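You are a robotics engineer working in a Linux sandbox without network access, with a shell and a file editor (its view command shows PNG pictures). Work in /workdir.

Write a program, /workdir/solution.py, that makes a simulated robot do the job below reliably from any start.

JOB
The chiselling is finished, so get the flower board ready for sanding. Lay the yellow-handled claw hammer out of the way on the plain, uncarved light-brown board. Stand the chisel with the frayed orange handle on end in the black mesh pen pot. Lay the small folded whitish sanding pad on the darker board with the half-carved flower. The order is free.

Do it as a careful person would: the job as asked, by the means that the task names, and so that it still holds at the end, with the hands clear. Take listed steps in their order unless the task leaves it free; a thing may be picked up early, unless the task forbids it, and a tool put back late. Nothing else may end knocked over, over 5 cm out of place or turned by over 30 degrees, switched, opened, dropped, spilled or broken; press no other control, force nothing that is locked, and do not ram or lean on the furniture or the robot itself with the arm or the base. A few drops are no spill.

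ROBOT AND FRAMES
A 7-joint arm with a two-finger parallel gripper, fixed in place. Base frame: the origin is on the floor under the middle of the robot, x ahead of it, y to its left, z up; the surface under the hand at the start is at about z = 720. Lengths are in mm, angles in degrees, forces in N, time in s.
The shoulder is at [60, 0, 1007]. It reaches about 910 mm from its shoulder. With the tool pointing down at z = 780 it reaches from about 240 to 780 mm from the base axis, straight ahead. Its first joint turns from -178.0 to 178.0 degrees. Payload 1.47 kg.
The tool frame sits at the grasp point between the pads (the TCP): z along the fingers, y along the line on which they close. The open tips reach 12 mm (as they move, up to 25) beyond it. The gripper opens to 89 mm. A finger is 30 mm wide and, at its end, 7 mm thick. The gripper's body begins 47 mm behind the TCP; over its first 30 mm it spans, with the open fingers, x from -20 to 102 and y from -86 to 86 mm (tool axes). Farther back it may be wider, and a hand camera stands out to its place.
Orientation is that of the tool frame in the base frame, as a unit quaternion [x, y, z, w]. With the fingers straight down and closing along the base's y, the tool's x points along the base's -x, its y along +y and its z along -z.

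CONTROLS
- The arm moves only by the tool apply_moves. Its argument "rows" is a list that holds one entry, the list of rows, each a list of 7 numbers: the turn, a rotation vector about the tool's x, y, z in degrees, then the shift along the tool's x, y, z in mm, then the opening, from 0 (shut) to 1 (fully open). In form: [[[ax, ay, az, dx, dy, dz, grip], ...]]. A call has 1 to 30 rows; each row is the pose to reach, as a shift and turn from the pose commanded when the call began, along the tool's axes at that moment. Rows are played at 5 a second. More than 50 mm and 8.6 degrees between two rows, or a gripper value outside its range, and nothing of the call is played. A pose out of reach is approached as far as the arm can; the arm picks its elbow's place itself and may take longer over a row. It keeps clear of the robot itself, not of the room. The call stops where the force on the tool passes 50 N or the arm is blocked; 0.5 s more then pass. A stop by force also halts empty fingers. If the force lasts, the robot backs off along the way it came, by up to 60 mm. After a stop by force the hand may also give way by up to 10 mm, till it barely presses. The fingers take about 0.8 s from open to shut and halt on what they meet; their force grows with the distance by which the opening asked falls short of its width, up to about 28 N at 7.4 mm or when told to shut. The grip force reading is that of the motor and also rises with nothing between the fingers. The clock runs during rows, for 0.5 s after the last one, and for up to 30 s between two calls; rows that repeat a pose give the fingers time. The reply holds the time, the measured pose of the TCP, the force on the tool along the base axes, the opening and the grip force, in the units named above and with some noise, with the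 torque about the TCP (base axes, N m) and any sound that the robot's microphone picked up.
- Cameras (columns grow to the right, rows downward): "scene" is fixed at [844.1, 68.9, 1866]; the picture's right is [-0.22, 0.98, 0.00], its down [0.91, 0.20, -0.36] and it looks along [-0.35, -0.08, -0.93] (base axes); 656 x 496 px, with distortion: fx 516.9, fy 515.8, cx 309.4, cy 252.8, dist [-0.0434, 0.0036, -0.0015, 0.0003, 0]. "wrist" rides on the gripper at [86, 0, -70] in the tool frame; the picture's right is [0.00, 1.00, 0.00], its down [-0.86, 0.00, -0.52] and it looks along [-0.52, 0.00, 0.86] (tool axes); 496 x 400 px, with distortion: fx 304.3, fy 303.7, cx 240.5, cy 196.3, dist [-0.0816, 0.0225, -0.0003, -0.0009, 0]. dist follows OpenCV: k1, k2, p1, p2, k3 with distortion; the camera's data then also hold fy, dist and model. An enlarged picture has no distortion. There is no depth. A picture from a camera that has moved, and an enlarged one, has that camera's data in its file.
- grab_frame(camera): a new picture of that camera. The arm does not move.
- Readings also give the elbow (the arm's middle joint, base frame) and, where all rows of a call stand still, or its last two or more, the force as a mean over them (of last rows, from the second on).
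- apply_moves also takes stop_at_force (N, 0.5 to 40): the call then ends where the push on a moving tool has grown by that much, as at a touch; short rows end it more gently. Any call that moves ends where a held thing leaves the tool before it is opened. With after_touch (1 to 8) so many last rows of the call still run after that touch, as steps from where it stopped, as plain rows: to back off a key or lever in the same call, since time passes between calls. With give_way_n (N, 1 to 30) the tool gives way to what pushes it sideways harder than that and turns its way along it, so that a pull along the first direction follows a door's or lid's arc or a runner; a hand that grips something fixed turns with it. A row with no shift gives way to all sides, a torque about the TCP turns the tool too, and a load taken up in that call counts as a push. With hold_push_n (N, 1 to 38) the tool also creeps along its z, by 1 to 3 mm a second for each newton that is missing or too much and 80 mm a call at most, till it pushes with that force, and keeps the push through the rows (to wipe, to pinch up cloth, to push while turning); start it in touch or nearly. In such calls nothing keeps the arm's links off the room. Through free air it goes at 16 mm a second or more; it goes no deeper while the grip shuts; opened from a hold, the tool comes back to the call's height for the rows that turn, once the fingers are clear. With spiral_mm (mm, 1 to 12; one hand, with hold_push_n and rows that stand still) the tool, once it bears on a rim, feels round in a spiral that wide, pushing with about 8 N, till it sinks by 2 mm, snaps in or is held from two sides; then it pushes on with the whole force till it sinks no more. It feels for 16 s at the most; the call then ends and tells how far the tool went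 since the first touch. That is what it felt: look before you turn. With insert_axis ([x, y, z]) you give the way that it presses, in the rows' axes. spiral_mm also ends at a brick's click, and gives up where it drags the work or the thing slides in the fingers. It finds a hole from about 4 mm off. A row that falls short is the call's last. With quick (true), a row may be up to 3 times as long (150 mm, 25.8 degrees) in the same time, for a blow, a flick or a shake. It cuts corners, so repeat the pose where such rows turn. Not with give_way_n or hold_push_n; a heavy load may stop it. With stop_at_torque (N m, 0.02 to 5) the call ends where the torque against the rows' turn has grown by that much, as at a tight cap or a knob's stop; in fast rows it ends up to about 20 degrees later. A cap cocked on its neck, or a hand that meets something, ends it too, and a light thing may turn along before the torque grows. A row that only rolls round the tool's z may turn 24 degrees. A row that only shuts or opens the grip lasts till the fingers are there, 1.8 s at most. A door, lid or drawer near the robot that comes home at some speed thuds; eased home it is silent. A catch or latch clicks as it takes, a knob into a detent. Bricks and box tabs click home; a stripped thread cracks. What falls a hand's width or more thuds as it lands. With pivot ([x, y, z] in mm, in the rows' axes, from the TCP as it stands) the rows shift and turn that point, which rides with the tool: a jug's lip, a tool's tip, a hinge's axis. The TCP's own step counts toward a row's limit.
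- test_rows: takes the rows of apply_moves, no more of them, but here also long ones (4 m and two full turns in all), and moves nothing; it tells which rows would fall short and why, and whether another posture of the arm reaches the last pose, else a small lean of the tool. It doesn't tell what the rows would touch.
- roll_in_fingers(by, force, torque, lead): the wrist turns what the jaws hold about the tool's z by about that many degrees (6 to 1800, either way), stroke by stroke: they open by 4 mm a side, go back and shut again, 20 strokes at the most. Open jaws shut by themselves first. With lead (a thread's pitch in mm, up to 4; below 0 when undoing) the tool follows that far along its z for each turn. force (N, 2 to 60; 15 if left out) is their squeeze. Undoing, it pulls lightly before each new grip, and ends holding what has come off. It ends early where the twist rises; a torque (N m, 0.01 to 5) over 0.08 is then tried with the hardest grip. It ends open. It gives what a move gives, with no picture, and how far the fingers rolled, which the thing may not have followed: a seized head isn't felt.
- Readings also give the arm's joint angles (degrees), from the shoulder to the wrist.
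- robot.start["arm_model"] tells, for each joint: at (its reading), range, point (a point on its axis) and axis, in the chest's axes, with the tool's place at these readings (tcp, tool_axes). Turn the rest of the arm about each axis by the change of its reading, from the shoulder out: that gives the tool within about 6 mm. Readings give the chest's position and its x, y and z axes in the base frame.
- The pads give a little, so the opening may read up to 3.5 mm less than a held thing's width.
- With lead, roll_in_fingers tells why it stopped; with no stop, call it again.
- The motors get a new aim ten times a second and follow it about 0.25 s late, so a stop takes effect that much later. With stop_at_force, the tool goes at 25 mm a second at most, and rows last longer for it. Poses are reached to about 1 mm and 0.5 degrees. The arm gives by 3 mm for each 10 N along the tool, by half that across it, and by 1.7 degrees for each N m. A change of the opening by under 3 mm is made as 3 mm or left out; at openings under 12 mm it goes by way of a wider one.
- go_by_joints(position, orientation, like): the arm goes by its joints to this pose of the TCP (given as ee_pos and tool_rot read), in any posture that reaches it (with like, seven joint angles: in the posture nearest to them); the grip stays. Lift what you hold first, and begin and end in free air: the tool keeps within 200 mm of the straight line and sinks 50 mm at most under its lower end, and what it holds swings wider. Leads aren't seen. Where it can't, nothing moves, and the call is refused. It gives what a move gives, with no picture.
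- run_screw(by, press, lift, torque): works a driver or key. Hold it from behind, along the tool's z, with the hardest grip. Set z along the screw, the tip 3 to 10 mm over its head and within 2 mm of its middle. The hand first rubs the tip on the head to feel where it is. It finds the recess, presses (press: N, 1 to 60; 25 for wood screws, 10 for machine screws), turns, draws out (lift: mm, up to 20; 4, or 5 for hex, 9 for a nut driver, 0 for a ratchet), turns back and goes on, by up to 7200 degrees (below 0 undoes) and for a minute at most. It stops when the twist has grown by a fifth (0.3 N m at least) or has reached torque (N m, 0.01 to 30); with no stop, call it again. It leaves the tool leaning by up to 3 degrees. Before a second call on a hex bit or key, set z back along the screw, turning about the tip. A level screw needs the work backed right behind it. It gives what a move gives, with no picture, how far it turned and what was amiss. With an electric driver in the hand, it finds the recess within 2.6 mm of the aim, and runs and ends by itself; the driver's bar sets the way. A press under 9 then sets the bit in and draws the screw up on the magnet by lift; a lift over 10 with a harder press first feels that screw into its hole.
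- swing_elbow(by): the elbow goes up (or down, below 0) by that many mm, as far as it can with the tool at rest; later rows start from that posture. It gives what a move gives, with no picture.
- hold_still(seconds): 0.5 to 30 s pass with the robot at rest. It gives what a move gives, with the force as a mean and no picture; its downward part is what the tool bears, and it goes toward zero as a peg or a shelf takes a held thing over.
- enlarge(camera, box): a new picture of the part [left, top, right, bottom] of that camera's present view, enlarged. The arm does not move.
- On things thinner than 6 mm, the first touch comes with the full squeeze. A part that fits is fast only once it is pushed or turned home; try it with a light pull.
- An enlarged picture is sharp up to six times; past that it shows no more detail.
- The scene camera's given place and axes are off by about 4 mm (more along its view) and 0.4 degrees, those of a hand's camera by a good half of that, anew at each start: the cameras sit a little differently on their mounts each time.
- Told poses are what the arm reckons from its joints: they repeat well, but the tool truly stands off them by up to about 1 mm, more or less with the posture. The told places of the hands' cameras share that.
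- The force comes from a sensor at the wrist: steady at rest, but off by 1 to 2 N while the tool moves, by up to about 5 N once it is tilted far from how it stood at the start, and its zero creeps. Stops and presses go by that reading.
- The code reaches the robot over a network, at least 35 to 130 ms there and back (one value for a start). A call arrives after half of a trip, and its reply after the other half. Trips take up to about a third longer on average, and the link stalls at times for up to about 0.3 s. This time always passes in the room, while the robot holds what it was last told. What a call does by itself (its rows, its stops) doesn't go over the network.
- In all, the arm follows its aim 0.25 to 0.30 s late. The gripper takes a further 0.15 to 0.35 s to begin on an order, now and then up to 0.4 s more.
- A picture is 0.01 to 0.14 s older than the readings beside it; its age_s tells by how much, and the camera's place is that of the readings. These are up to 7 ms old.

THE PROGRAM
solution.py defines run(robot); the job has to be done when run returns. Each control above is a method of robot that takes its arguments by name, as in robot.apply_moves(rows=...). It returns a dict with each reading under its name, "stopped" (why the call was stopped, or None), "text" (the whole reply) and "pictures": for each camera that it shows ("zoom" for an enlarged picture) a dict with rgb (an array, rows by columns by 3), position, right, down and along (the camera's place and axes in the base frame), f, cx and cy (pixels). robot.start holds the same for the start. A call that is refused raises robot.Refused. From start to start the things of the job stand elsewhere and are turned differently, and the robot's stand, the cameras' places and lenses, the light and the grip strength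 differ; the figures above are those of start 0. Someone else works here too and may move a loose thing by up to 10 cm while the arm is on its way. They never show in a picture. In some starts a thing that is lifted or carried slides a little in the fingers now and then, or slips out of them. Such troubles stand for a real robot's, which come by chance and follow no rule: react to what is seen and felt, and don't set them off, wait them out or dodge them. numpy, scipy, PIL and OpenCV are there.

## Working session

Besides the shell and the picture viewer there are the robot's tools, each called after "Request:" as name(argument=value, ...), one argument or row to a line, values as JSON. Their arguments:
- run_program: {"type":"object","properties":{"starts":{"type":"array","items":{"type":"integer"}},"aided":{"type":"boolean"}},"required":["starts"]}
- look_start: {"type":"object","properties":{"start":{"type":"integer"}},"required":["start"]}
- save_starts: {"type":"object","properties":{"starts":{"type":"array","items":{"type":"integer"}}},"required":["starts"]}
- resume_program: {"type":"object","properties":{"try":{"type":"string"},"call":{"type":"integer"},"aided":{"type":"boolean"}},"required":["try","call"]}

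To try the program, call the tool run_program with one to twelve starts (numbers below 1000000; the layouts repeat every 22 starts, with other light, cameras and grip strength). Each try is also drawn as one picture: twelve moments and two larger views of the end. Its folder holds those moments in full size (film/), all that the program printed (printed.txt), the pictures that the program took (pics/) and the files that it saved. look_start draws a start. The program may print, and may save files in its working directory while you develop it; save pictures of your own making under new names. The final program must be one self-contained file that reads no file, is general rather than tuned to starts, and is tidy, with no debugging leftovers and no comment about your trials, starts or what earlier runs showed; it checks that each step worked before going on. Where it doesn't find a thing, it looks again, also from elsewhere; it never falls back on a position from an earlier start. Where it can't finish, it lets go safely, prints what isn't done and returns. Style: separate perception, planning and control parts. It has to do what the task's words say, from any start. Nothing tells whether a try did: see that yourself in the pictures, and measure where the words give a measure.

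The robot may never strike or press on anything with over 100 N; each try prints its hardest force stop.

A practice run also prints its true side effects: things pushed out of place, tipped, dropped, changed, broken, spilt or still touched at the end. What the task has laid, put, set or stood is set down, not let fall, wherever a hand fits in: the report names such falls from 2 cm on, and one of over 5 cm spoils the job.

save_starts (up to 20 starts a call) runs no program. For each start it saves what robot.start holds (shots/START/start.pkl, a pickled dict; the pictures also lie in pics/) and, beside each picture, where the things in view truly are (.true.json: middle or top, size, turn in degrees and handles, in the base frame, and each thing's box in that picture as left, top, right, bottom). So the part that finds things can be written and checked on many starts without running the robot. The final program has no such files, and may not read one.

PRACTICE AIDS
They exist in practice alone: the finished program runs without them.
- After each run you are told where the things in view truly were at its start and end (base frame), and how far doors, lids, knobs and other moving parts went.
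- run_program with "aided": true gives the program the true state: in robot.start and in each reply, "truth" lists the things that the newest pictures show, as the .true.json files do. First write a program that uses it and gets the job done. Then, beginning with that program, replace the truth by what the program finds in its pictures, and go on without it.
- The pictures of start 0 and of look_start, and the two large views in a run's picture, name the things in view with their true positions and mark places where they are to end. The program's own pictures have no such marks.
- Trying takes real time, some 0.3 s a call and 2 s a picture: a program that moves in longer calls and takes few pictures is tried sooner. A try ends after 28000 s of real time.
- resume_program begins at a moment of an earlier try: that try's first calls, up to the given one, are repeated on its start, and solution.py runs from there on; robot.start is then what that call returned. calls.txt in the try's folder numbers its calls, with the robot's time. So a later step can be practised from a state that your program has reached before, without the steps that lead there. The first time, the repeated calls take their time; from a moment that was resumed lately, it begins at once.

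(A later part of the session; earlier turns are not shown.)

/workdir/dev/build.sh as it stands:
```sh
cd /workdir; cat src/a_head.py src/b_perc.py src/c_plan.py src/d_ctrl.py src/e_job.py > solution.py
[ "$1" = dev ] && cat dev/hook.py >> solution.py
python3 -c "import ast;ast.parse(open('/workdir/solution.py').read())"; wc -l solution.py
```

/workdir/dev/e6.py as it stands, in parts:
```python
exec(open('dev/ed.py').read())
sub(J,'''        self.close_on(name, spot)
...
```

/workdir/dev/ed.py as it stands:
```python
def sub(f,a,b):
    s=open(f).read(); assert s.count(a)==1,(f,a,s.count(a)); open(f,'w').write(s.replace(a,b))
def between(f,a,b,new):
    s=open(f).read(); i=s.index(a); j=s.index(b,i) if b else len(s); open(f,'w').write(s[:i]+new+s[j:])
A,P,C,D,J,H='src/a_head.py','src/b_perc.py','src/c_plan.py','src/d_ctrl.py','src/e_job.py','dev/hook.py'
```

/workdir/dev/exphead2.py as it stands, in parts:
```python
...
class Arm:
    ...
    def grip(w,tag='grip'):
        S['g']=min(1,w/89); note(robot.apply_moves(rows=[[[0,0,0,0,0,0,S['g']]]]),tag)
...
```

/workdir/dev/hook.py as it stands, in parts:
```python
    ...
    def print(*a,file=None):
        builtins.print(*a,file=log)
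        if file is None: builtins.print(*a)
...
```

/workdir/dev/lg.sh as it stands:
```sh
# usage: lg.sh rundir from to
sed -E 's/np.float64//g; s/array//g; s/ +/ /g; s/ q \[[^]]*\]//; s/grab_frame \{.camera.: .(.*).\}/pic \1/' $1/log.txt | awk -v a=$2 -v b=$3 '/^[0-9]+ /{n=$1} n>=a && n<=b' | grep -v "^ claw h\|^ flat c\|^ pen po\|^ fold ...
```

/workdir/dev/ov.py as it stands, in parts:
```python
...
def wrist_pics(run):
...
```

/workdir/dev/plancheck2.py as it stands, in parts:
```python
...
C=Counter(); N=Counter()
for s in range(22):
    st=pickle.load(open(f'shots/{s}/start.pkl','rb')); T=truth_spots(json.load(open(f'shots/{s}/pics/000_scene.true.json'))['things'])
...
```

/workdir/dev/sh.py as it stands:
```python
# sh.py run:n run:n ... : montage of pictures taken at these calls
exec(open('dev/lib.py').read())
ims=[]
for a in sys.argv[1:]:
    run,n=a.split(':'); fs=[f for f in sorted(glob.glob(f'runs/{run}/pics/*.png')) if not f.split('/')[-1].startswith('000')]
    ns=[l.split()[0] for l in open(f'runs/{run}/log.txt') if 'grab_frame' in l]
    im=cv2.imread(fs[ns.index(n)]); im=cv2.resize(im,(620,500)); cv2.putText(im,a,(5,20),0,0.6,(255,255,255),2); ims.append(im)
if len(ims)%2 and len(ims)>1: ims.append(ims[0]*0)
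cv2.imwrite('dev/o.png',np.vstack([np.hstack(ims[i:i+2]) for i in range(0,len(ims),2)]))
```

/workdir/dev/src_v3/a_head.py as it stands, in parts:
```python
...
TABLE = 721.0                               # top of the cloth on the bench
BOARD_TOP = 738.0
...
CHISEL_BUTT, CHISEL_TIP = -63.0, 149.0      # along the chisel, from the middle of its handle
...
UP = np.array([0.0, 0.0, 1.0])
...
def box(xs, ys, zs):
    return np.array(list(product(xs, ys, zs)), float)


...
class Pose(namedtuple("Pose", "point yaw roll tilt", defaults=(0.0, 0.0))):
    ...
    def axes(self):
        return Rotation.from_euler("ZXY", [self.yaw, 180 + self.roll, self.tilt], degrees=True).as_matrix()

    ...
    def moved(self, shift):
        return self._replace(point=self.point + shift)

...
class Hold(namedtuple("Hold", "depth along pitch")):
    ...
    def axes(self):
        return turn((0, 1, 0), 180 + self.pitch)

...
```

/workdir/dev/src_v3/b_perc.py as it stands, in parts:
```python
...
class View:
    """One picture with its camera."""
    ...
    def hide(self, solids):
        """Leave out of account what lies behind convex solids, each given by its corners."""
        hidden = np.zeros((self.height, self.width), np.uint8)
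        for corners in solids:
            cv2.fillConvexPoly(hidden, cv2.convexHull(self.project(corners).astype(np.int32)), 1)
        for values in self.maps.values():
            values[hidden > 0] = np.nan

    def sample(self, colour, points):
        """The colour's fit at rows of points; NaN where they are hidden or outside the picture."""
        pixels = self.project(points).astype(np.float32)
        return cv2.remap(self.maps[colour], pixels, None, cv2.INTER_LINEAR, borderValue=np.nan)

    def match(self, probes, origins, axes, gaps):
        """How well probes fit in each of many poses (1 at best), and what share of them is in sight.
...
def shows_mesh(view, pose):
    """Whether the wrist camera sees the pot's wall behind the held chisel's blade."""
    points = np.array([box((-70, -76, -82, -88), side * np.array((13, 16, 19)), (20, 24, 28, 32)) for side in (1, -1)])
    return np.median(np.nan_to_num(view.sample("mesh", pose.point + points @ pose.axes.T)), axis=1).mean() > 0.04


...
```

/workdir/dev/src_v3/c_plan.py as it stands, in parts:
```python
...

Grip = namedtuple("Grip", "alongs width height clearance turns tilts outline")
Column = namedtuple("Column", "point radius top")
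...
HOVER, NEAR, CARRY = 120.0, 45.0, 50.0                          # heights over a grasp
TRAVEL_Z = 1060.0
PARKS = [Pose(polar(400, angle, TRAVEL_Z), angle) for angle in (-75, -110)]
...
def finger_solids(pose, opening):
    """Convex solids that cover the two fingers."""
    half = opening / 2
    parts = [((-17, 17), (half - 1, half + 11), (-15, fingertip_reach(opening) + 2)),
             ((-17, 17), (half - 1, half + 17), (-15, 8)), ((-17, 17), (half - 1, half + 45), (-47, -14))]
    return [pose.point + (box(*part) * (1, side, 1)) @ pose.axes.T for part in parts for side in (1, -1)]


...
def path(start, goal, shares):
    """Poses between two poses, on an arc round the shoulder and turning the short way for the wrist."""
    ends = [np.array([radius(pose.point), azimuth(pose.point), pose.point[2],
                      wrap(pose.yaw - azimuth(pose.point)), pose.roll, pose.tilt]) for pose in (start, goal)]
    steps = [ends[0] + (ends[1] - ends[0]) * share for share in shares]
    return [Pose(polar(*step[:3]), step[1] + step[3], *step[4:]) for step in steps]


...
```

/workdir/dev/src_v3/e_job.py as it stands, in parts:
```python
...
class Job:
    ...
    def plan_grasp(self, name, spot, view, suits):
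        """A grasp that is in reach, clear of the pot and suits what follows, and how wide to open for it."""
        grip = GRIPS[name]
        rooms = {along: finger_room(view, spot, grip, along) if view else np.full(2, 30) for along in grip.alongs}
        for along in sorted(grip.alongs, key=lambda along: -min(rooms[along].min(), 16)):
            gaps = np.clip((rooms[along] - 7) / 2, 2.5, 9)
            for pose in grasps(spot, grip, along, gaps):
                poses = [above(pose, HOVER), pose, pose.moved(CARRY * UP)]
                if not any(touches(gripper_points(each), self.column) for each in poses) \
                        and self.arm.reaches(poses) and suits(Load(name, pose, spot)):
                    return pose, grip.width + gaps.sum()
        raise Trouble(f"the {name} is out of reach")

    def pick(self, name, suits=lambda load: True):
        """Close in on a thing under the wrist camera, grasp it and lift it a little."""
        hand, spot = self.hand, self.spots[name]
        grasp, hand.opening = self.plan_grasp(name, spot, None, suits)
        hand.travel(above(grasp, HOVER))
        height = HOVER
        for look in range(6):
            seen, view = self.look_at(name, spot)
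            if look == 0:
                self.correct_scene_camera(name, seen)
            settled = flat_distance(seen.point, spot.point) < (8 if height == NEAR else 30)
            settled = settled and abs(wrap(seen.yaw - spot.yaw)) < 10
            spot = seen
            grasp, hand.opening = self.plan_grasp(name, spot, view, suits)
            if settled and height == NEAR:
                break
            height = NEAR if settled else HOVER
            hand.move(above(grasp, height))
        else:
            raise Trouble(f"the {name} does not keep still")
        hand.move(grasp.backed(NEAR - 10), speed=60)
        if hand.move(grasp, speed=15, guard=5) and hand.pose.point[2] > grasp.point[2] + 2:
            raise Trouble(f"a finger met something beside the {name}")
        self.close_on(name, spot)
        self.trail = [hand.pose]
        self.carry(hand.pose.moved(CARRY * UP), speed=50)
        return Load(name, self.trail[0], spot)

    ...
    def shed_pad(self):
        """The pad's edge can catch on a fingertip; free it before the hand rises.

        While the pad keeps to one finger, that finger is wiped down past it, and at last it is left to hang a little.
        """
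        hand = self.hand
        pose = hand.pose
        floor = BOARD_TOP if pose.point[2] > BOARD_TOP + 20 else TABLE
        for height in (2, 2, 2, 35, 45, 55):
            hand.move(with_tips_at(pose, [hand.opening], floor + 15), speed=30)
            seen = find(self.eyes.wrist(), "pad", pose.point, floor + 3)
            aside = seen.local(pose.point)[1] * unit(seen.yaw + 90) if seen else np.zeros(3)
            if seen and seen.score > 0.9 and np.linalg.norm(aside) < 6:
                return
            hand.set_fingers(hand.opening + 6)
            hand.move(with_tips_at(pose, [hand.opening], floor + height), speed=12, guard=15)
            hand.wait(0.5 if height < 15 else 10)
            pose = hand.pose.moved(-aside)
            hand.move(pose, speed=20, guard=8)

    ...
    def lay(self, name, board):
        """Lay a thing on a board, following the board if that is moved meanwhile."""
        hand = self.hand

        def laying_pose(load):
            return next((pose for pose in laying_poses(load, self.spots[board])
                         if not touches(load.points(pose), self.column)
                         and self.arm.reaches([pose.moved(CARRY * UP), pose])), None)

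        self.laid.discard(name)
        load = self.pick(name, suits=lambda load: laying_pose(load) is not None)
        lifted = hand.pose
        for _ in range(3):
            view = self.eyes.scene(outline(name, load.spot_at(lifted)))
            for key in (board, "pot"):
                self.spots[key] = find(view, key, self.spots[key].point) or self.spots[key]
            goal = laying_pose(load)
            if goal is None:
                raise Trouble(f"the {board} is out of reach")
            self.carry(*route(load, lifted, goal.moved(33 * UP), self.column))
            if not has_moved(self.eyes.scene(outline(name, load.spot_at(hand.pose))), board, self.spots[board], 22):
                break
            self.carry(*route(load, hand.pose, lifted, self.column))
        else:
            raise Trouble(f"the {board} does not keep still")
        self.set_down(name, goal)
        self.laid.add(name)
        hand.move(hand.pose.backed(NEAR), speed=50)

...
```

View /workdir/dev/o.png

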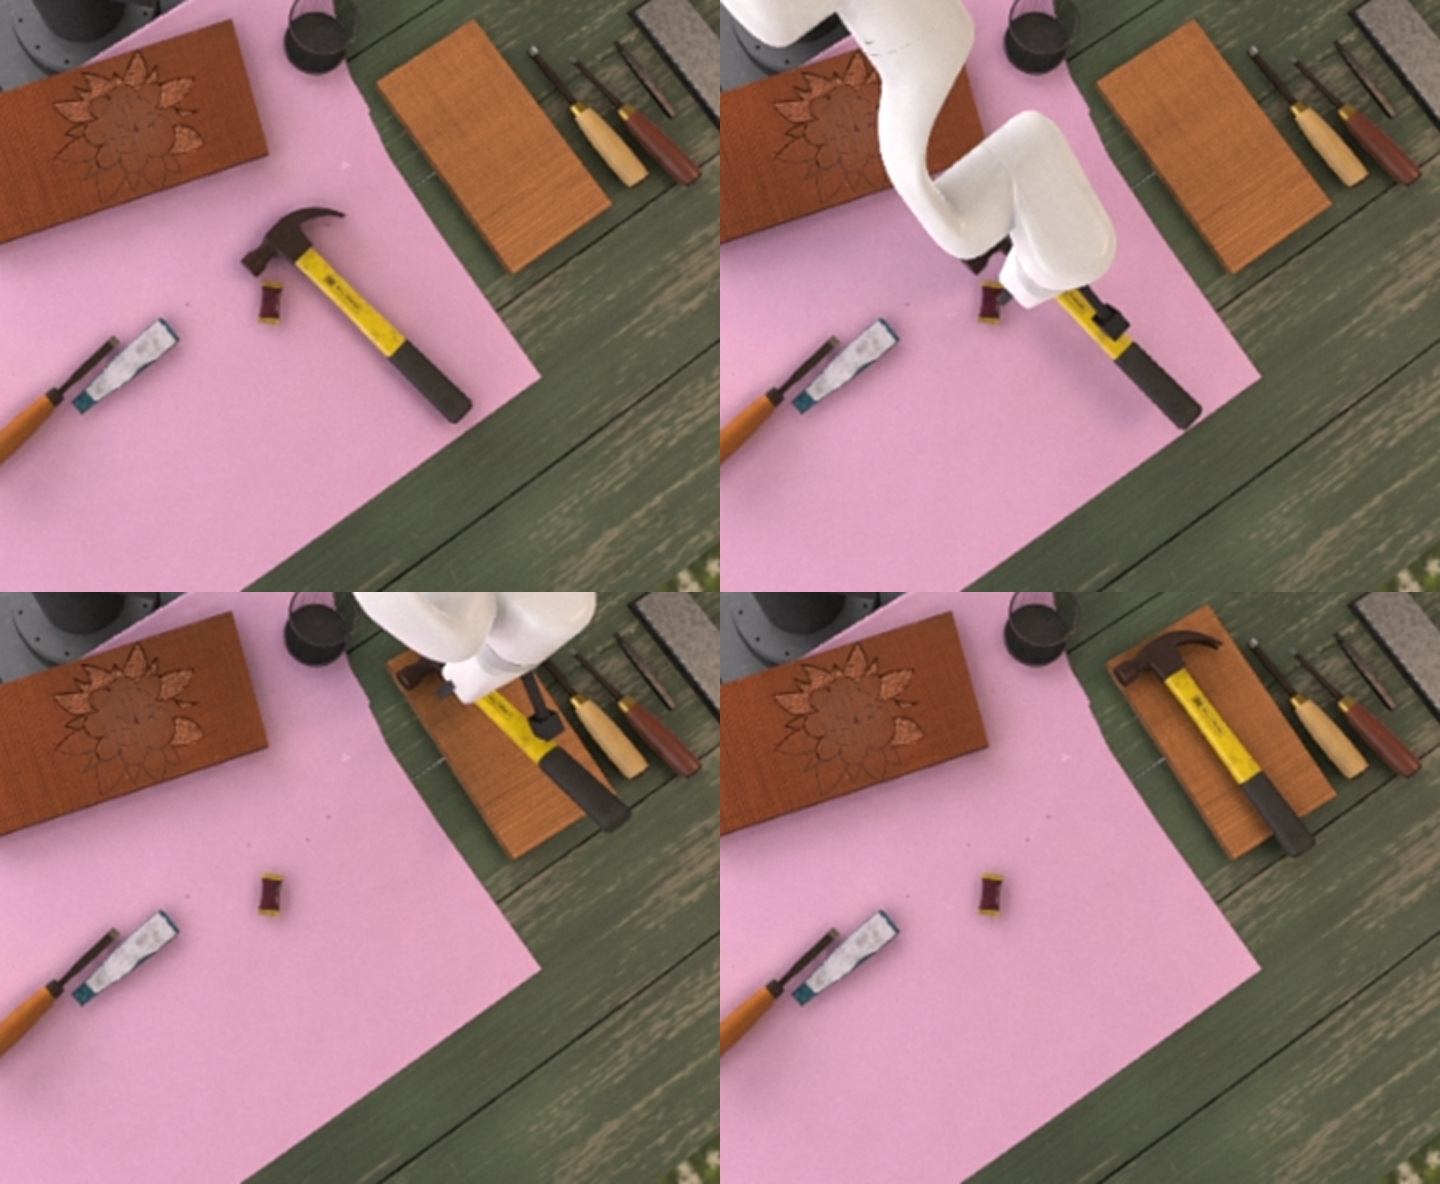

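```bash
cd /workdir && cat > dev/hamgrips.py <<'E'
import re,glob,sys,numpy as np
def parse(k):
    m=re.match(r'(\d+) apply (\d+) (\d*) ?t \S+ \[(.*?)\] o (\S+) (\S+) (\S+) F \[(.*?)\] T \[(.*?)\] w ([\d.]+) ([\d.]+) q \[.*?\] (.{0,7})',k)
    if m: return dict(n=int(m[1]),rows=int(m[2]),guard=m[3],p=eval(m[4]),yaw=float(m[5]),F=np.array(eval(m[8])),T=np.array(eval(m[9])),w=float(m[10]),g=float(m[11]),stop='stopped' in m[12])
for f in sorted(glob.glob('runs/*/log.txt')):
    if f<'runs/'+sys.argv[1] or f[5:8] in('028','029','030'): continue
    R=[r for r in map(parse,open(f)) if r]
    for i,r in enumerate(R):
        if r['F'][2]<-5 and R[i-1]['F'][2]>-3 and R[i-1]['rows']==3:
            T0=np.mean([q['T'] for q in R[i-5:i-1]],0); out=f"{f[5:-8]} g{r['g']:.0f}"
            for q in R[i:i+4]:
                y=np.radians(q['yaw']); a=np.array([np.cos(y),np.sin(y),0]); c=np.array([-a[1],a[0],0]); T=q['T']-T0
                out+=f" | z{q['p'][2]:.1f} Fz{q['F'][2]:.1f} al{T@c/6.2*1000:.0f} ac{-T@a/6.2*1000:.0f} w{q['w']}"+' STOP'*q['stop']
            print(out)
E
python3 dev/hamgrips.py 025; bash dev/lg.sh runs/034_start104 27 50 | grep -v "find ('\(flower\|plain\|hammer\|pad\)" | cut -c1-150
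```

```text
025_start3 g28 | z798.8 Fz-6.2 al-0 ac-2 w27.6 | z798.5 Fz-6.1 al-2 ac-9 w27.6 | z790.0 Fz-6.3 al0 ac-2 w27.6 | z768.1 Fz-3.1 al21 ac14 w27.6
025_start4 g28 | z798.3 Fz-6.3 al1 ac7 w27.6 | z797.8 Fz-5.7 al-1 ac-9 w27.6 | z791.3 Fz-0.5 al39 ac-10 w27.6 | z770.5 Fz-3.2 al-8 ac18 w28.0 STOP
025_start5 g28 | z798.7 Fz-6.2 al-3 ac-5 w27.6 | z798.3 Fz-6.0 al-4 ac-0 w27.6 | z787.2 Fz-5.8 al-3 ac-8 w27.6 | z769.7 Fz-3.5 al-4 ac6 w27.6 STOP
025_start6 g28 | z799.4 Fz-6.6 al-5 ac2 w27.5 | z797.1 Fz-6.4 al-2 ac-11 w27.5 | z788.4 Fz-6.3 al-3 ac-6 w27.5 | z767.4 Fz-4.3 al11 ac6 w27.5
026_start51 g28 | z798.1 Fz-6.3 al-2 ac1 w27.6 | z798.0 Fz-6.0 al-4 ac-12 w27.6 | z788.0 Fz-6.0 al-12 ac-13 w27.6 | z766.8 Fz-4.1 al1 ac-21 w27.6
026_start52 g28 | z798.2 Fz-6.3 al-5 ac-2 w27.6 | z798.0 Fz-6.0 al-3 ac-7 w27.6 | z788.0 Fz-5.9 al-4 ac-5 w27.6 | z767.1 Fz-4.1 al16 ac8 w27.6
026_start53 g28 | z798.4 Fz-6.6 al-6 ac-3 w27.8 | z799.3 Fz-6.6 al-10 ac-9 w27.8 | z789.2 Fz-6.5 al-5 ac2 w27.8 | z767.4 Fz-4.3 al12 ac10 w27.8
026_start54 g24 | z798.2 Fz-6.5 al-8 ac-2 w27.6 | z797.7 Fz-6.4 al3 ac0 w27.6 | z786.9 Fz-5.9 al-7 ac-2 w27.6 | z767.0 Fz-3.2 al28 ac19 w27.6
027_start55 g28 | z799.0 Fz-6.1 al-4 ac9 w27.6 | z797.7 Fz-6.4 al3 ac-8 w27.6 | z787.9 Fz-6.5 al-5 ac-1 w27.6 | z766.8 Fz-4.5 al5 ac-27 w27.6
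027_start56 g21 | z798.7 Fz-6.2 al-7 ac-1 w27.6 | z798.6 Fz-6.1 al-3 ac-3 w27.6 | z788.8 Fz-6.0 al-5 ac-1 w27.6 | z767.2 Fz-1.7 al17 ac4 w27.6
027_start57 g28 | z798.8 Fz-6.3 al-6 ac-3 w27.6 | z799.9 Fz-6.4 al-7 ac-4 w27.6 | z788.1 Fz-6.0 al-4 ac-7 w27.6 | z767.3 Fz-5.4 al-9 ac-3 w27.6
027_start58 g25 | z798.6 Fz-6.2 al0 ac-5 w27.5 | z798.2 Fz-6.5 al5 ac-6 w27.5 | z787.5 Fz-6.2 al-5 ac-8 w27.5 | z766.8 Fz-4.6 al16 ac10 w27.5
027_start59 g28 | z798.5 Fz-6.3 al-4 ac-9 w27.5 | z798.0 Fz-6.2 al-9 ac-21 w27.5 | z789.0 Fz-6.2 al2 ac-3 w27.5 | z767.2 Fz-1.8 al17 ac-49 w27.5
027_start60 g28 | z798.1 Fz-6.4 al-1 ac-1 w27.7 | z799.3 Fz-6.2 al-7 ac-0 w27.7 | z787.3 Fz-6.5 al-3 ac-3 w27.7 | z766.7 Fz-4.5 al9 ac9 w27.7
031_start51 g28 | z798.9 Fz-5.8 al11 ac-10 w27.6 | z798.9 Fz-6.0 al3 ac-4 w27.6 | z787.3 Fz-5.4 al5 ac-13 w27.6 | z766.7 Fz-4.0 al16 ac-1 w27.6
031_start56 g21 | z799.1 Fz-6.1 al-5 ac-1 w27.6 | z797.8 Fz-5.8 al3 ac-5 w28.1 | z789.4 Fz-1.8 al32 ac-13 w27.6 | z769.4 Fz-4.0 al5 ac-15 w28.1 STOP
031_start60 g28 | z799.1 Fz-6.4 al-3 ac-2 w27.7 | z798.5 Fz-6.3 al-7 ac-3 w27.7 | z788.8 Fz-6.1 al-6 ac-2 w27.7 | z769.0 Fz0.6 al19 ac-25 w28.1
031_start61 g28 | z798.6 Fz-6.0 al-8 ac-6 w27.7 | z799.3 Fz-6.1 al-2 ac-6 w27.7 | z787.8 Fz-6.3 al-17 ac-11 w27.7 | z767.2 Fz-5.2 al-14 ac-13 w27.7
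032_start62 g28 | z798.7 Fz-6.2 al0 ac-5 w27.6 | z799.0 Fz-6.2 al-2 ac-7 w27.6 | z787.4 Fz-6.2 al0 ac3 w27.6 | z768.5 Fz-0.1 al15 ac8 w27.6
032_start63 g28 | z798.8 Fz-6.3 al-9 ac-10 w27.5 | z798.3 Fz-5.9 al-3 ac-6 w27.5 | z788.2 Fz-5.8 al-6 ac5 w27.5 | z767.3 Fz-2.9 al16 ac10 w27.5
032_start64 g27 | z798.4 Fz-6.4 al4 ac-4 w27.5 | z798.4 Fz-6.0 al-7 ac-5 w27.5 | z787.9 Fz-5.9 al-0 ac-2 w27.5 | z766.7 Fz-4.2 al-3 ac-20 w27.5
032_start65 g27 | z798.4 Fz-6.2 al-3 ac-7 w27.5 | z799.9 Fz-6.0 al-5 ac1 w27.5 | z787.6 Fz-6.3 al-6 ac2 w27.5 | z767.1 Fz-4.0 al9 ac6 w27.5
032_start66 g28 | z799.6 Fz-6.0 al-2 ac5 w27.6 | z797.5 Fz-5.9 al-10 ac2 w27.6 | z789.1 Fz-5.8 al0 ac5 w27.6 | z767.1 Fz-3.0 al23 ac23 w27.6
032_start67 g28 | z798.5 Fz-6.5 al-8 ac0 w27.5 | z797.9 Fz-6.5 al-4 ac-14 w27.5 | z789.3 Fz-6.2 al-3 ac-8 w27.5 | z770.1 Fz-3.5 al-8 ac-17 w28.2 STOP
032_start68 g28 | z797.7 Fz-6.1 al-2 ac-3 w27.6 | z799.4 Fz-3.3 al16 ac11 w27.6 | z786.2 Fz-6.0 al-7 ac-0 w27.6 | z770.2 Fz2.9 al15 ac-20 w28.1
033_start64 g27 | z797.9 Fz-6.2 al-1 ac3 w27.5 | z797.8 Fz-6.4 al3 ac-4 w27.5 | z769.9 Fz-6.2 al2 ac-2 w27.5 | z748.1 Fz-4.8 al-6 ac-17 w27.5
033_start64 g27 | z797.4 Fz-6.5 al-4 ac-1 w27.5 | z798.2 Fz-6.4 al-3 ac-1 w27.5 | z786.9 Fz-6.2 al-4 ac-3 w27.5 | z768.0 Fz1.5 al24 ac-30 w27.5
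033_start66 g28 | z799.2 Fz-6.3 al10 ac-8 w27.6 | z798.3 Fz-6.5 al-0 ac-6 w27.6 | z799.8 Fz-6.1 al-3 ac-7 w27.6 | z798.6 Fz-6.0 al1 ac1 w27.6
033_start66 g28 | z815.8 Fz-6.5 al-2 ac-7 w27.6 | z815.9 Fz-6.0 al1 ac-2 w27.6 | z787.2 Fz-5.8 al-7 ac-1 w27.6 | z766.5 Fz-6.2 al-9 ac-4 w27.6
034_start101 g20 | z798.3 Fz-6.4 al-2 ac-7 w27.5 | z798.5 Fz-6.3 al-1 ac-5 w27.5 | z787.6 Fz-6.2 al1 ac-5 w27.5 | z766.8 Fz-3.9 al5 ac-6 w27.5
034_start102 g28 | z798.3 Fz-6.2 al-7 ac-4 w27.7 | z797.3 Fz-6.6 al-8 ac-2 w27.7 | z788.7 Fz-6.0 al-8 ac-4 w27.7 | z767.2 Fz-4.9 al-13 ac-15 w27.7
034_start103 g27 | z799.2 Fz-6.2 al-0 ac-7 w27.5 | z799.8 Fz-6.1 al-10 ac-0 w27.5 | z788.2 Fz-6.1 al-2 ac-4 w27.5 | z767.9 Fz-5.5 al-16 ac-17 w27.5
034_start104 g23 | z799.1 Fz-6.6 al-6 ac0 w27.7 | z798.0 Fz-6.4 al8 ac-3 w27.7 | z786.7 Fz-6.5 al-2 ac-1 w27.7 | z766.8 Fz-5.7 al5 ac1 w27.7
034_start105 g28 | z799.3 Fz-6.3 al-4 ac-1 w27.6 | z799.0 Fz-6.2 al-5 ac-7 w27.6 | z787.7 Fz-6.0 al-5 ac-8 w27.6 | z767.5 Fz-3.1 al22 ac20 w27.6
034_start106 g28 | z799.1 Fz-6.2 al-5 ac4 w27.6 | z800.0 Fz-6.2 al-2 ac2 w27.6 | z788.9 Fz-6.0 al-5 ac0 w27.6 | z768.1 Fz-6.0 al-2 ac2 w27.6
034_start107 g23 | z798.2 Fz-6.2 al-1 ac-0 w27.5 | z800.3 Fz-2.8 al24 ac25 w27.5 | z787.5 Fz-6.2 al1 ac-9 w27.5 | z770.2 Fz2.8 al14 ac-20 w27.9
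034_start108 g28 | z798.7 Fz-6.1 al-7 ac-1 w27.6 | z798.3 Fz-6.5 al-8 ac-5 w27.6 | z786.9 Fz-6.2 al-6 ac-3 w27.6 | z766.6 Fz-5.2 al-26 ac-19 w27.6
034_start109 g28 | z798.6 Fz-6.3 al-3 ac0 w27.7 | z797.8 Fz-6.4 al-4 ac-5 w27.7 | z788.9 Fz-6.2 al-5 ac-4 w27.7 | z767.3 Fz-1.5 al21 ac16 w27.7
034_start110 g25 | z799.0 Fz-6.1 al5 ac3 w27.6 | z799.8 Fz-6.0 al1 ac2 w27.6 | z788.6 Fz-5.6 al-0 ac-4 w27.6 | z767.3 Fz-2.1 al24 ac4 w27.6
034_start111 g28 | z798.8 Fz-6.4 al1 ac1 w27.6 | z799.7 Fz-6.2 al-5 ac-7 w27.6 | z787.9 Fz-6.2 al-1 ac-6 w27.6 | z767.0 Fz-5.0 al4 ac-22 w27.6
034_start112 g28 | z798.9 Fz-5.8 al-1 ac-7 w27.6 | z799.5 Fz-6.1 al3 ac-9 w27.6 | z788.3 Fz-5.9 al-1 ac-5 w27.6 | z767.3 Fz-4.3 al16 ac3 w27.6
27 apply 2 t 53.0 [699.7, 263.9, 782.5] o -34 0 0 F [0.0, 0.3, -0.1] T [-0.05, 0.01, 0.0] w 46.8 0.1 
28 apply 12 5 t 56.0 [700.1, 264.1, 748.7] o -34 -0 0 F [-0.1, 0.0, -0.4] T [0.0, -0.01, -0.01] w 46.8 0.0 
29 apply 3 t 57.9 [700.1, 264.0, 748.8] o -34 -0 -0 F [0.2, 0.2, -0.1] T [-0.01, 0.01, 0.0] w 29.6 22.3 
30 apply 8 t 60.1 [700.3, 264.2, 798.6] o -34 -0 -0 F [0.1, -0.1, -0.2] T [0.03, 0.02, -0.01] w 0.0 18.7 stopped in row 8: the held thing left the too
chisel: it slipped out of the fingers
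31 apply 1 t 61.3 [700.3, 264.1, 798.6] o -34 -0 -0 F [0.0, 0.0, -0.2] T [0.01, 0.0, 0.0] w 12.1 0.0 
32 apply 9 t 63.7 [700.4, 264.4, 868.3] o -34 -0 -0 F [0.0, 0.1, -0.3] T [-0.01, 0.0, -0.01] w 12.1 0.1 
33 apply 10 t 66.4 [541.0, 198.2, 1060.3] o -34 -0 -0 F [0.0, 0.4, -0.2] T [-0.05, 0.0, -0.02] w 12.1 0.1 
34 go_by t 69.9 [164.4, -386.0, 1059.8] o -75 0 0 F [-0.2, 0.2, -0.3] T [-0.03, -0.02, 0.0] w 12.1 0.0 
35 pic scene
 find ('chisel', (([713.3, 262.6, 721. ]), 149.1, 0.94))
 find ('pot', (([165.1, 543.8, 721. ]), 0.0, 0.87))
 shows_standing_chisel False
36 go_by t 74.9 [541.1, 199.1, 1059.7] o -31 -0 0 F [0.1, 0.4, -0.2] T [-0.06, 0.01, -0.01] w 12.1 0.1 
37 apply 10 t 78.3 [682.1, 257.8, 869.3] o -31 -0 0 F [-0.3, 0.2, 0.0] T [-0.02, -0.04, -0.01] w 48.0 0.1 
38 pic wrist
 find ('chisel', (([711.5, 261.3, 721. ]), 149.0, 0.93))
39 apply 3 t 79.9 [695.1, 262.2, 793.2] o -31 0 0 F [0.0, 0.0, 0.0] T [0.02, 0.0, -0.01] w 48.0 0.1 
40 pic wrist
 find ('chisel', (([712.1, 260.8, 721. ]), 148.9, 0.93))
41 apply 2 t 81.2 [703.9, 265.3, 783.4] o -31 -0 0 F [0.0, 0.3, 0.1] T [-0.04, 0.0, -0.01] w 48.0 0.0 
42 apply 12 5 t 84.2 [704.4, 265.6, 748.1] o -31 -0 -0 F [-0.1, 0.1, -0.2] T [-0.01, -0.01, 0.0] w 48.0 0.2 
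43 apply 3 t 86.5 [704.7, 265.7, 748.5] o -31 -0 -0 F [-0.1, 0.1, -0.1] T [0.0, -0.01, -0.01] w 29.2 23.1 
44 apply 8 t 88.7 [704.9, 265.6, 798.3] o -31 -0 -0 F [-0.2, 0.0, -1.3] T [0.01, -0.03, -0.01] w 29.2 22.9 
45 apply 30 t 95.4 [513.8, 254.2, 805.2] o 104 -0 0 F [0.0, 0.3, -1.1] T [-0.02, 0.01, -0.01] w 29.2 22.6 
46 apply 21 t 100.2 [364.6, 504.1, 931.7] o 126 -0 50 F [-0.1, 0.3, -1.2] T [-0.02, 0.0, 0.01] w 29.2 22.6 
47 pic wrist
 held_chisel (([13. , 8.9, 3.1]), ([14.5, 8.4, 4.7]))
 find ('pot', (([168. , 535.9, 721. ]), 0.0, 0.89))
48 apply 12 t 103.5 [237.5, 521.8, 986.5] o 169 -0 81 F [-0.3, 0.0, -1.4] T [-0.01, 0.03, -0.01] w 29.2 22.7 
49 apply 5 t 105.3 [162.7, 536.8, 986.4] o 169 -0 81 F [-0.1, 0.0, -1.3] T [-0.02, 0.01, 0.0] w 29.2 22.3 
50 apply 20 4 t 109.9 [163.7, 536.7, 889.9] o 169 -0 81 F [-0.1, 0.0, -1.1] T [-0.02, -0.02, 0.01] w 29.2 23.1 
```

```bash
cd /workdir && bash dev/lg.sh runs/034_start102 66 95 | grep -v "find ('\(flower\|plain\|hammer\|pot\|chisel\)" | cut -c1-150; cat > dev/t20.py <<'E'
exec(open('dev/ov.py').read().split("if __name__")[0])
import os
for run in sorted(os.listdir('runs')):
    if run<'025' or not os.path.exists(f'runs/{run}/log.txt') or run[:3] in('028','029','030'): continue
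    out=[]
    for n,pic,pose,lines,err in wrist_pics(run):
        if lines and any("shows_mesh" in l for l in lines):
            v=View(pic); v.hide(finger_solids(pose,29.5))
            points = np.array([box((-70, -76, -82, -88), side * np.array((13, 16, 19)), (20, 24, 28, 32)) for side in (1, -1)])
            out.append((n,np.median(np.nan_to_num(v.sample("mesh", pose.point + points @ pose.axes.T)), axis=1).round(3).tolist()))
    print(run,out,flush=True)
E
python3 dev/t20.py | sed -E 's/([0-9]\.[0-9]{3})[0-9]*/\1/g'
```

```text
66 apply 12 5 t 142.7 [584.2, 322.5, 750.0] o -38 0 -0 F [-0.1, 0.0, 0.1] T [-0.01, -0.02, 0.0] w 47.2 0.0 
67 apply 3 t 144.5 [584.3, 322.3, 750.3] o -38 0 -0 F [0.0, -0.2, 0.9] T [0.0, 0.01, 0.01] w 27.1 1.8 
68 apply 3 t 146.7 [584.4, 322.5, 750.7] o -38 0 -0 F [-0.1, 0.1, 1.3] T [-0.02, -0.01, -0.01] w 26.1 4.5 
69 apply 8 t 148.5 [584.3, 322.4, 791.7] o -38 0 -0 F [0.1, -0.1, 0.4] T [0.01, 0.02, 0.01] w 24.4 0.2 stopped in row 6: the held thing left the tool;
pad: it slipped out of the fingers
70 apply 1 t 149.8 [584.1, 322.4, 791.5] o -38 0 -0 F [0.0, 0.0, 0.0] T [-0.01, -0.01, 0.0] w 36.3 0.0 
71 apply 9 t 152.2 [584.1, 322.2, 861.2] o -38 0 -0 F [0.0, 0.1, 0.1] T [-0.02, -0.01, 0.0] w 36.3 0.1 
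72 apply 9 t 154.7 [502.7, 271.8, 1060.1] o -38 0 -0 F [0.0, -0.3, 0.1] T [0.06, 0.0, 0.0] w 36.3 0.2 
73 go_by t 158.5 [164.2, -386.4, 1059.8] o -75 0 -0 F [0.1, -0.2, 0.2] T [0.02, 0.02, 0.0] w 36.3 0.1 
74 pic scene
 find ('pad', (([589.4, 324.6, 721. ]), 147.1, 0.96))
 shows_standing_chisel True
75 go_by t 164.4 [503.3, 270.8, 1060.1] o -33 -0 0 F [0.2, -0.2, 0.1] T [0.04, 0.02, 0.0] w 36.3 0.0 
76 apply 9 t 166.9 [589.7, 326.1, 869.7] o -33 -0 -0 F [-0.1, -0.3, 0.4] T [0.05, -0.01, 0.0] w 47.2 0.2 
77 pic wrist
 find ('pad', (([589.6, 324.1, 721. ]), 146.6, 0.99))
78 apply 3 t 168.6 [589.5, 324.1, 794.8] o -33 0 -0 F [0.0, 0.1, 0.2] T [-0.02, -0.01, 0.0] w 47.2 0.1 
79 pic wrist
 find ('pad', (([590.8, 324. , 721. ]), 146.5, 1.0))
80 apply 2 t 170.7 [590.5, 324.7, 785.6] o -34 -0 0 F [-0.3, -0.1, 0.6] T [0.01, -0.05, 0.0] w 47.2 0.0 
81 apply 12 5 t 173.8 [590.9, 323.5, 748.4] o -34 -0 0 F [-0.1, 0.0, 0.4] T [0.0, -0.02, 0.01] w 47.2 0.1 
82 apply 3 t 176.1 [590.8, 323.9, 749.4] o -34 0 -0 F [-0.1, 0.0, 1.2] T [0.0, -0.01, -0.01] w 27.7 3.6 
83 apply 8 t 178.3 [590.8, 324.0, 799.1] o -34 0 -0 F [0.3, -0.4, 0.1] T [0.05, 0.03, -0.01] w 27.1 3.4 
84 pic scene
85 apply 11 t 181.6 [432.6, 266.4, 799.4] o -48 0 -0 F [-0.2, -0.1, 0.0] T [0.02, -0.04, 0.0] w 27.1 3.3 
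86 pic scene
 has_moved ('flower board', False)
87 apply 2 t 182.8 [432.3, 267.1, 788.7] o -48 0 -0 F [-0.1, -0.2, -0.1] T [0.03, -0.01, 0.0] w 27.1 2.9 
88 apply 19 5 t 187.3 [433.1, 266.6, 767.3] o -48 0 -0 F [-0.6, -0.3, 2.2] T [0.0, -0.01, 0.01] w 27.7 3.9 
89 apply 2 t 189.0 [432.7, 266.4, 765.7] o -48 0 -1 F [-0.2, -0.1, 0.4] T [0.01, -0.04, 0.01] w 50.5 0.0 
90 apply 3 t 190.2 [432.6, 266.2, 777.1] o -48 0 -1 F [-0.2, -0.3, 0.5] T [0.04, -0.02, -0.01] w 50.5 0.0 
91 pic wrist
 find ('pad', (([434.4, 264.4, 741. ]), 132.2, 0.99))
92 apply 7 t 192.6 [433.1, 265.7, 821.4] o -48 0 -1 F [-0.3, -0.2, 0.4] T [0.03, -0.04, -0.01] w 50.5 0.0 
93 apply 9 t 195.0 [432.1, 266.9, 1060.5] o -48 0 -1 F [-0.2, -0.3, 0.0] T [0.04, -0.03, 0.0] w 50.5 0.1 
94 go_by t 198.2 [163.0, -386.7, 1059.8] o -75 -0 0 F [0.0, -0.1, 0.2] T [0.02, -0.01, 0.0] w 50.5 0.0 
95 pic scene
 find ('pad', (([436.2, 262.9, 721. ]), 132.5, 0.99))
 shows_standing_chisel True
done
025_start3 [(38, [0.052, 0.065])]
025_start4 [(98, [0.098, 0.071])]
025_start5 [(38, [0.043, 0.056])]
025_start6 [(39, [0.068, 0.090])]
026_start51 [(38, [0.131, 0.123])]
026_start52 [(38, [0.064, 0.082])]
026_start53 [(39, [0.086, 0.116])]
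026_start54 [(38, [0.059, 0.093])]
027_start55 [(71, [0.093, 0.128])]
027_start56 []
027_start57 [(38, [0.098, 0.068])]
027_start58 [(39, [0.045, 0.068])]
027_start59 [(38, [0.089, 0.075])]
027_start60 [(38, [0.068, 0.104])]
031_start51 [(38, [0.137, 0.101])]
031_start56 []
031_start60 [(38, [0.037, 0.021]), (46, [0.014, 0.009])]
031_start61 [(38, [0.112, 0.129])]
032_start62 [(51, [0.008, 0.008]), (59, [0.008, 0.008])]
032_start63 [(37, [0.032, 0.050])]
032_start64 [(37, [0.078, 0.082])]
032_start65 [(37, [0.054, 0.061])]
032_start66 [(38, [0.081, 0.085])]
032_start67 [(37, [0.048, 0.057])]
032_start68 [(51, [0.146, 0.209])]
033_start64 [(62, [0.006, 0.059]), (72, [0.075, 0.086])]
033_start66 [(66, [0.008, 0.071]), (76, [0.075, 0.079])]
034_start101 [(37, [0.070, 0.059])]
034_start102 [(38, [0.037, 0.041]), (46, [0.035, 0.037])]
034_start103 [(37, [0.071, 0.048])]
034_start104 [(51, [0.025, 0.046]), (59, [0.017, 0.043])]
034_start105 [(37, [0.063, 0.063])]
034_start106 [(37, [0.076, 0.072])]
034_start107 [(37, [0.032, 0.052])]
034_start108 [(37, [0.108, 0.101])]
034_start109 [(37, [0.097, 0.105])]
034_start110 [(38, [0.035, 0.041]), (46, [0.037, 0.043])]
034_start111 [(37, [0.143, 0.148])]
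034_start112 [(37, [0.136, 0.172])]
```

```bash
cd /workdir && python3 dev/sh.py 032_start62:51 034_start104:51 033_start64:62 033_start66:66
```

```text
(no output)
```

View /workdir/dev/o.png

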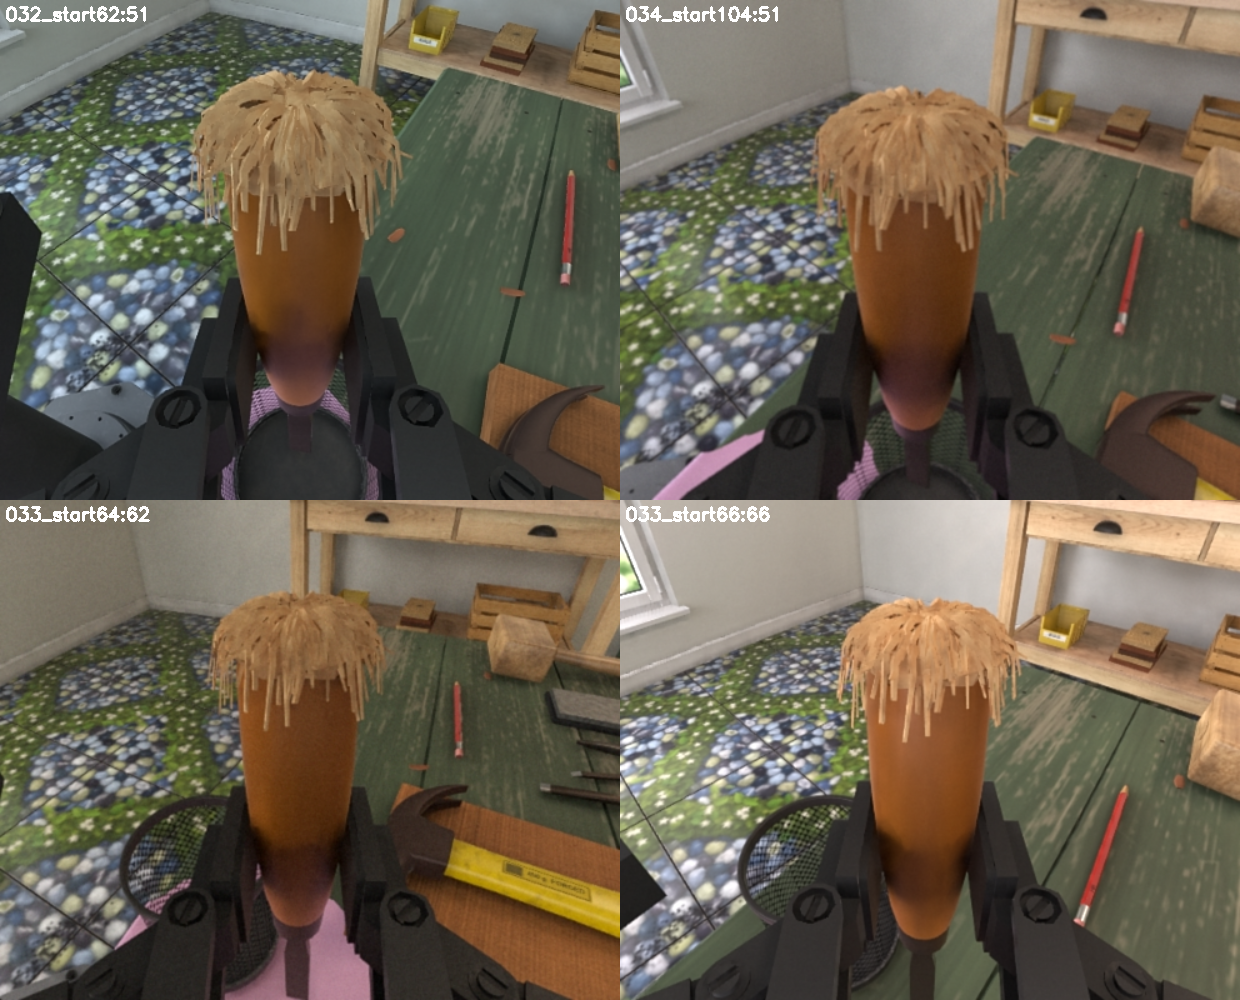

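```bash
cd /workdir && python3 - <<'E'
exec(open('dev/ed.py').read())
sub(P,'''pot's wall behind the held chisel's blade."""''','''pot's wall to both sides of the held chisel's blade."""''')
sub(P,'axis=1).mean() > 0.04','axis=1).min() > 0.025')
between(C,'Grip = namedtuple(','TRAVEL_Z =','''Grip = namedtuple("Grip", "alongs width height clearance turns tilts lift outline")
Column = namedtuple("Column", "point radius top")

# Where along a thing it may be taken, its width and the height of its axis there, how near the fingertips come to
# what it lies on, the tool's turns and tilts that suit it, how high it is carried, and its outline as boxes (along,
# half width).
GRIPS = {
    "hammer": Grip((-59,), 28, 13, 3.0, (0, 180), (-10, 25), 70, (((-127, -77), 70), ((-77, 183), 18))),
    "chisel": Grip((9, 0, 18), 30, 15, 2.5, (180,), (-10, 10), 50, (((CHISEL_BUTT, CHISEL_TIP), 19),)),
    "pad": Grip((0, 10, -10), 29, 4, 4.0, (0, 180), (-5, 10), 50, (((-70, 70), 17),)),
}
HOVER, NEAR = 120.0, 45.0                   # heights for looking at a grasp
''')
sub(J,'pose, pose.moved(CARRY * UP)]','pose, pose.moved(grip.lift * UP)]')
sub(J,'hand.pose.moved(CARRY * UP)','hand.pose.moved(GRIPS[name].lift * UP)')
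sub(J,'''        hand = self.hand

        def laying_pose''','''        hand = self.hand
        rise = (GRIPS[name].lift + TABLE - BOARD_TOP) * UP

        def laying_pose''')
sub(J,'[pose.moved(CARRY * UP), pose]','[pose.moved(rise), pose]')
sub(J,'goal.moved(33 * UP)','goal.moved(rise)')
E
grep -n CARRY src/*.py; sed -i 's/^for s in range(22):/CARRY=53\nfor s in range(22):/' dev/plancheck.py dev/plancheck2.py; python3 dev/plancheck2.py | grep -v '\[\]'; awk 'length>120' src/*.py; bash dev/build.sh dev
```

```text
Counter() Counter({'hammer': 132, 'chisel': 132, 'pad': 132, 'plain board': 122, 'flower board': 120, 'pot': 111})
1137 solution.py
```

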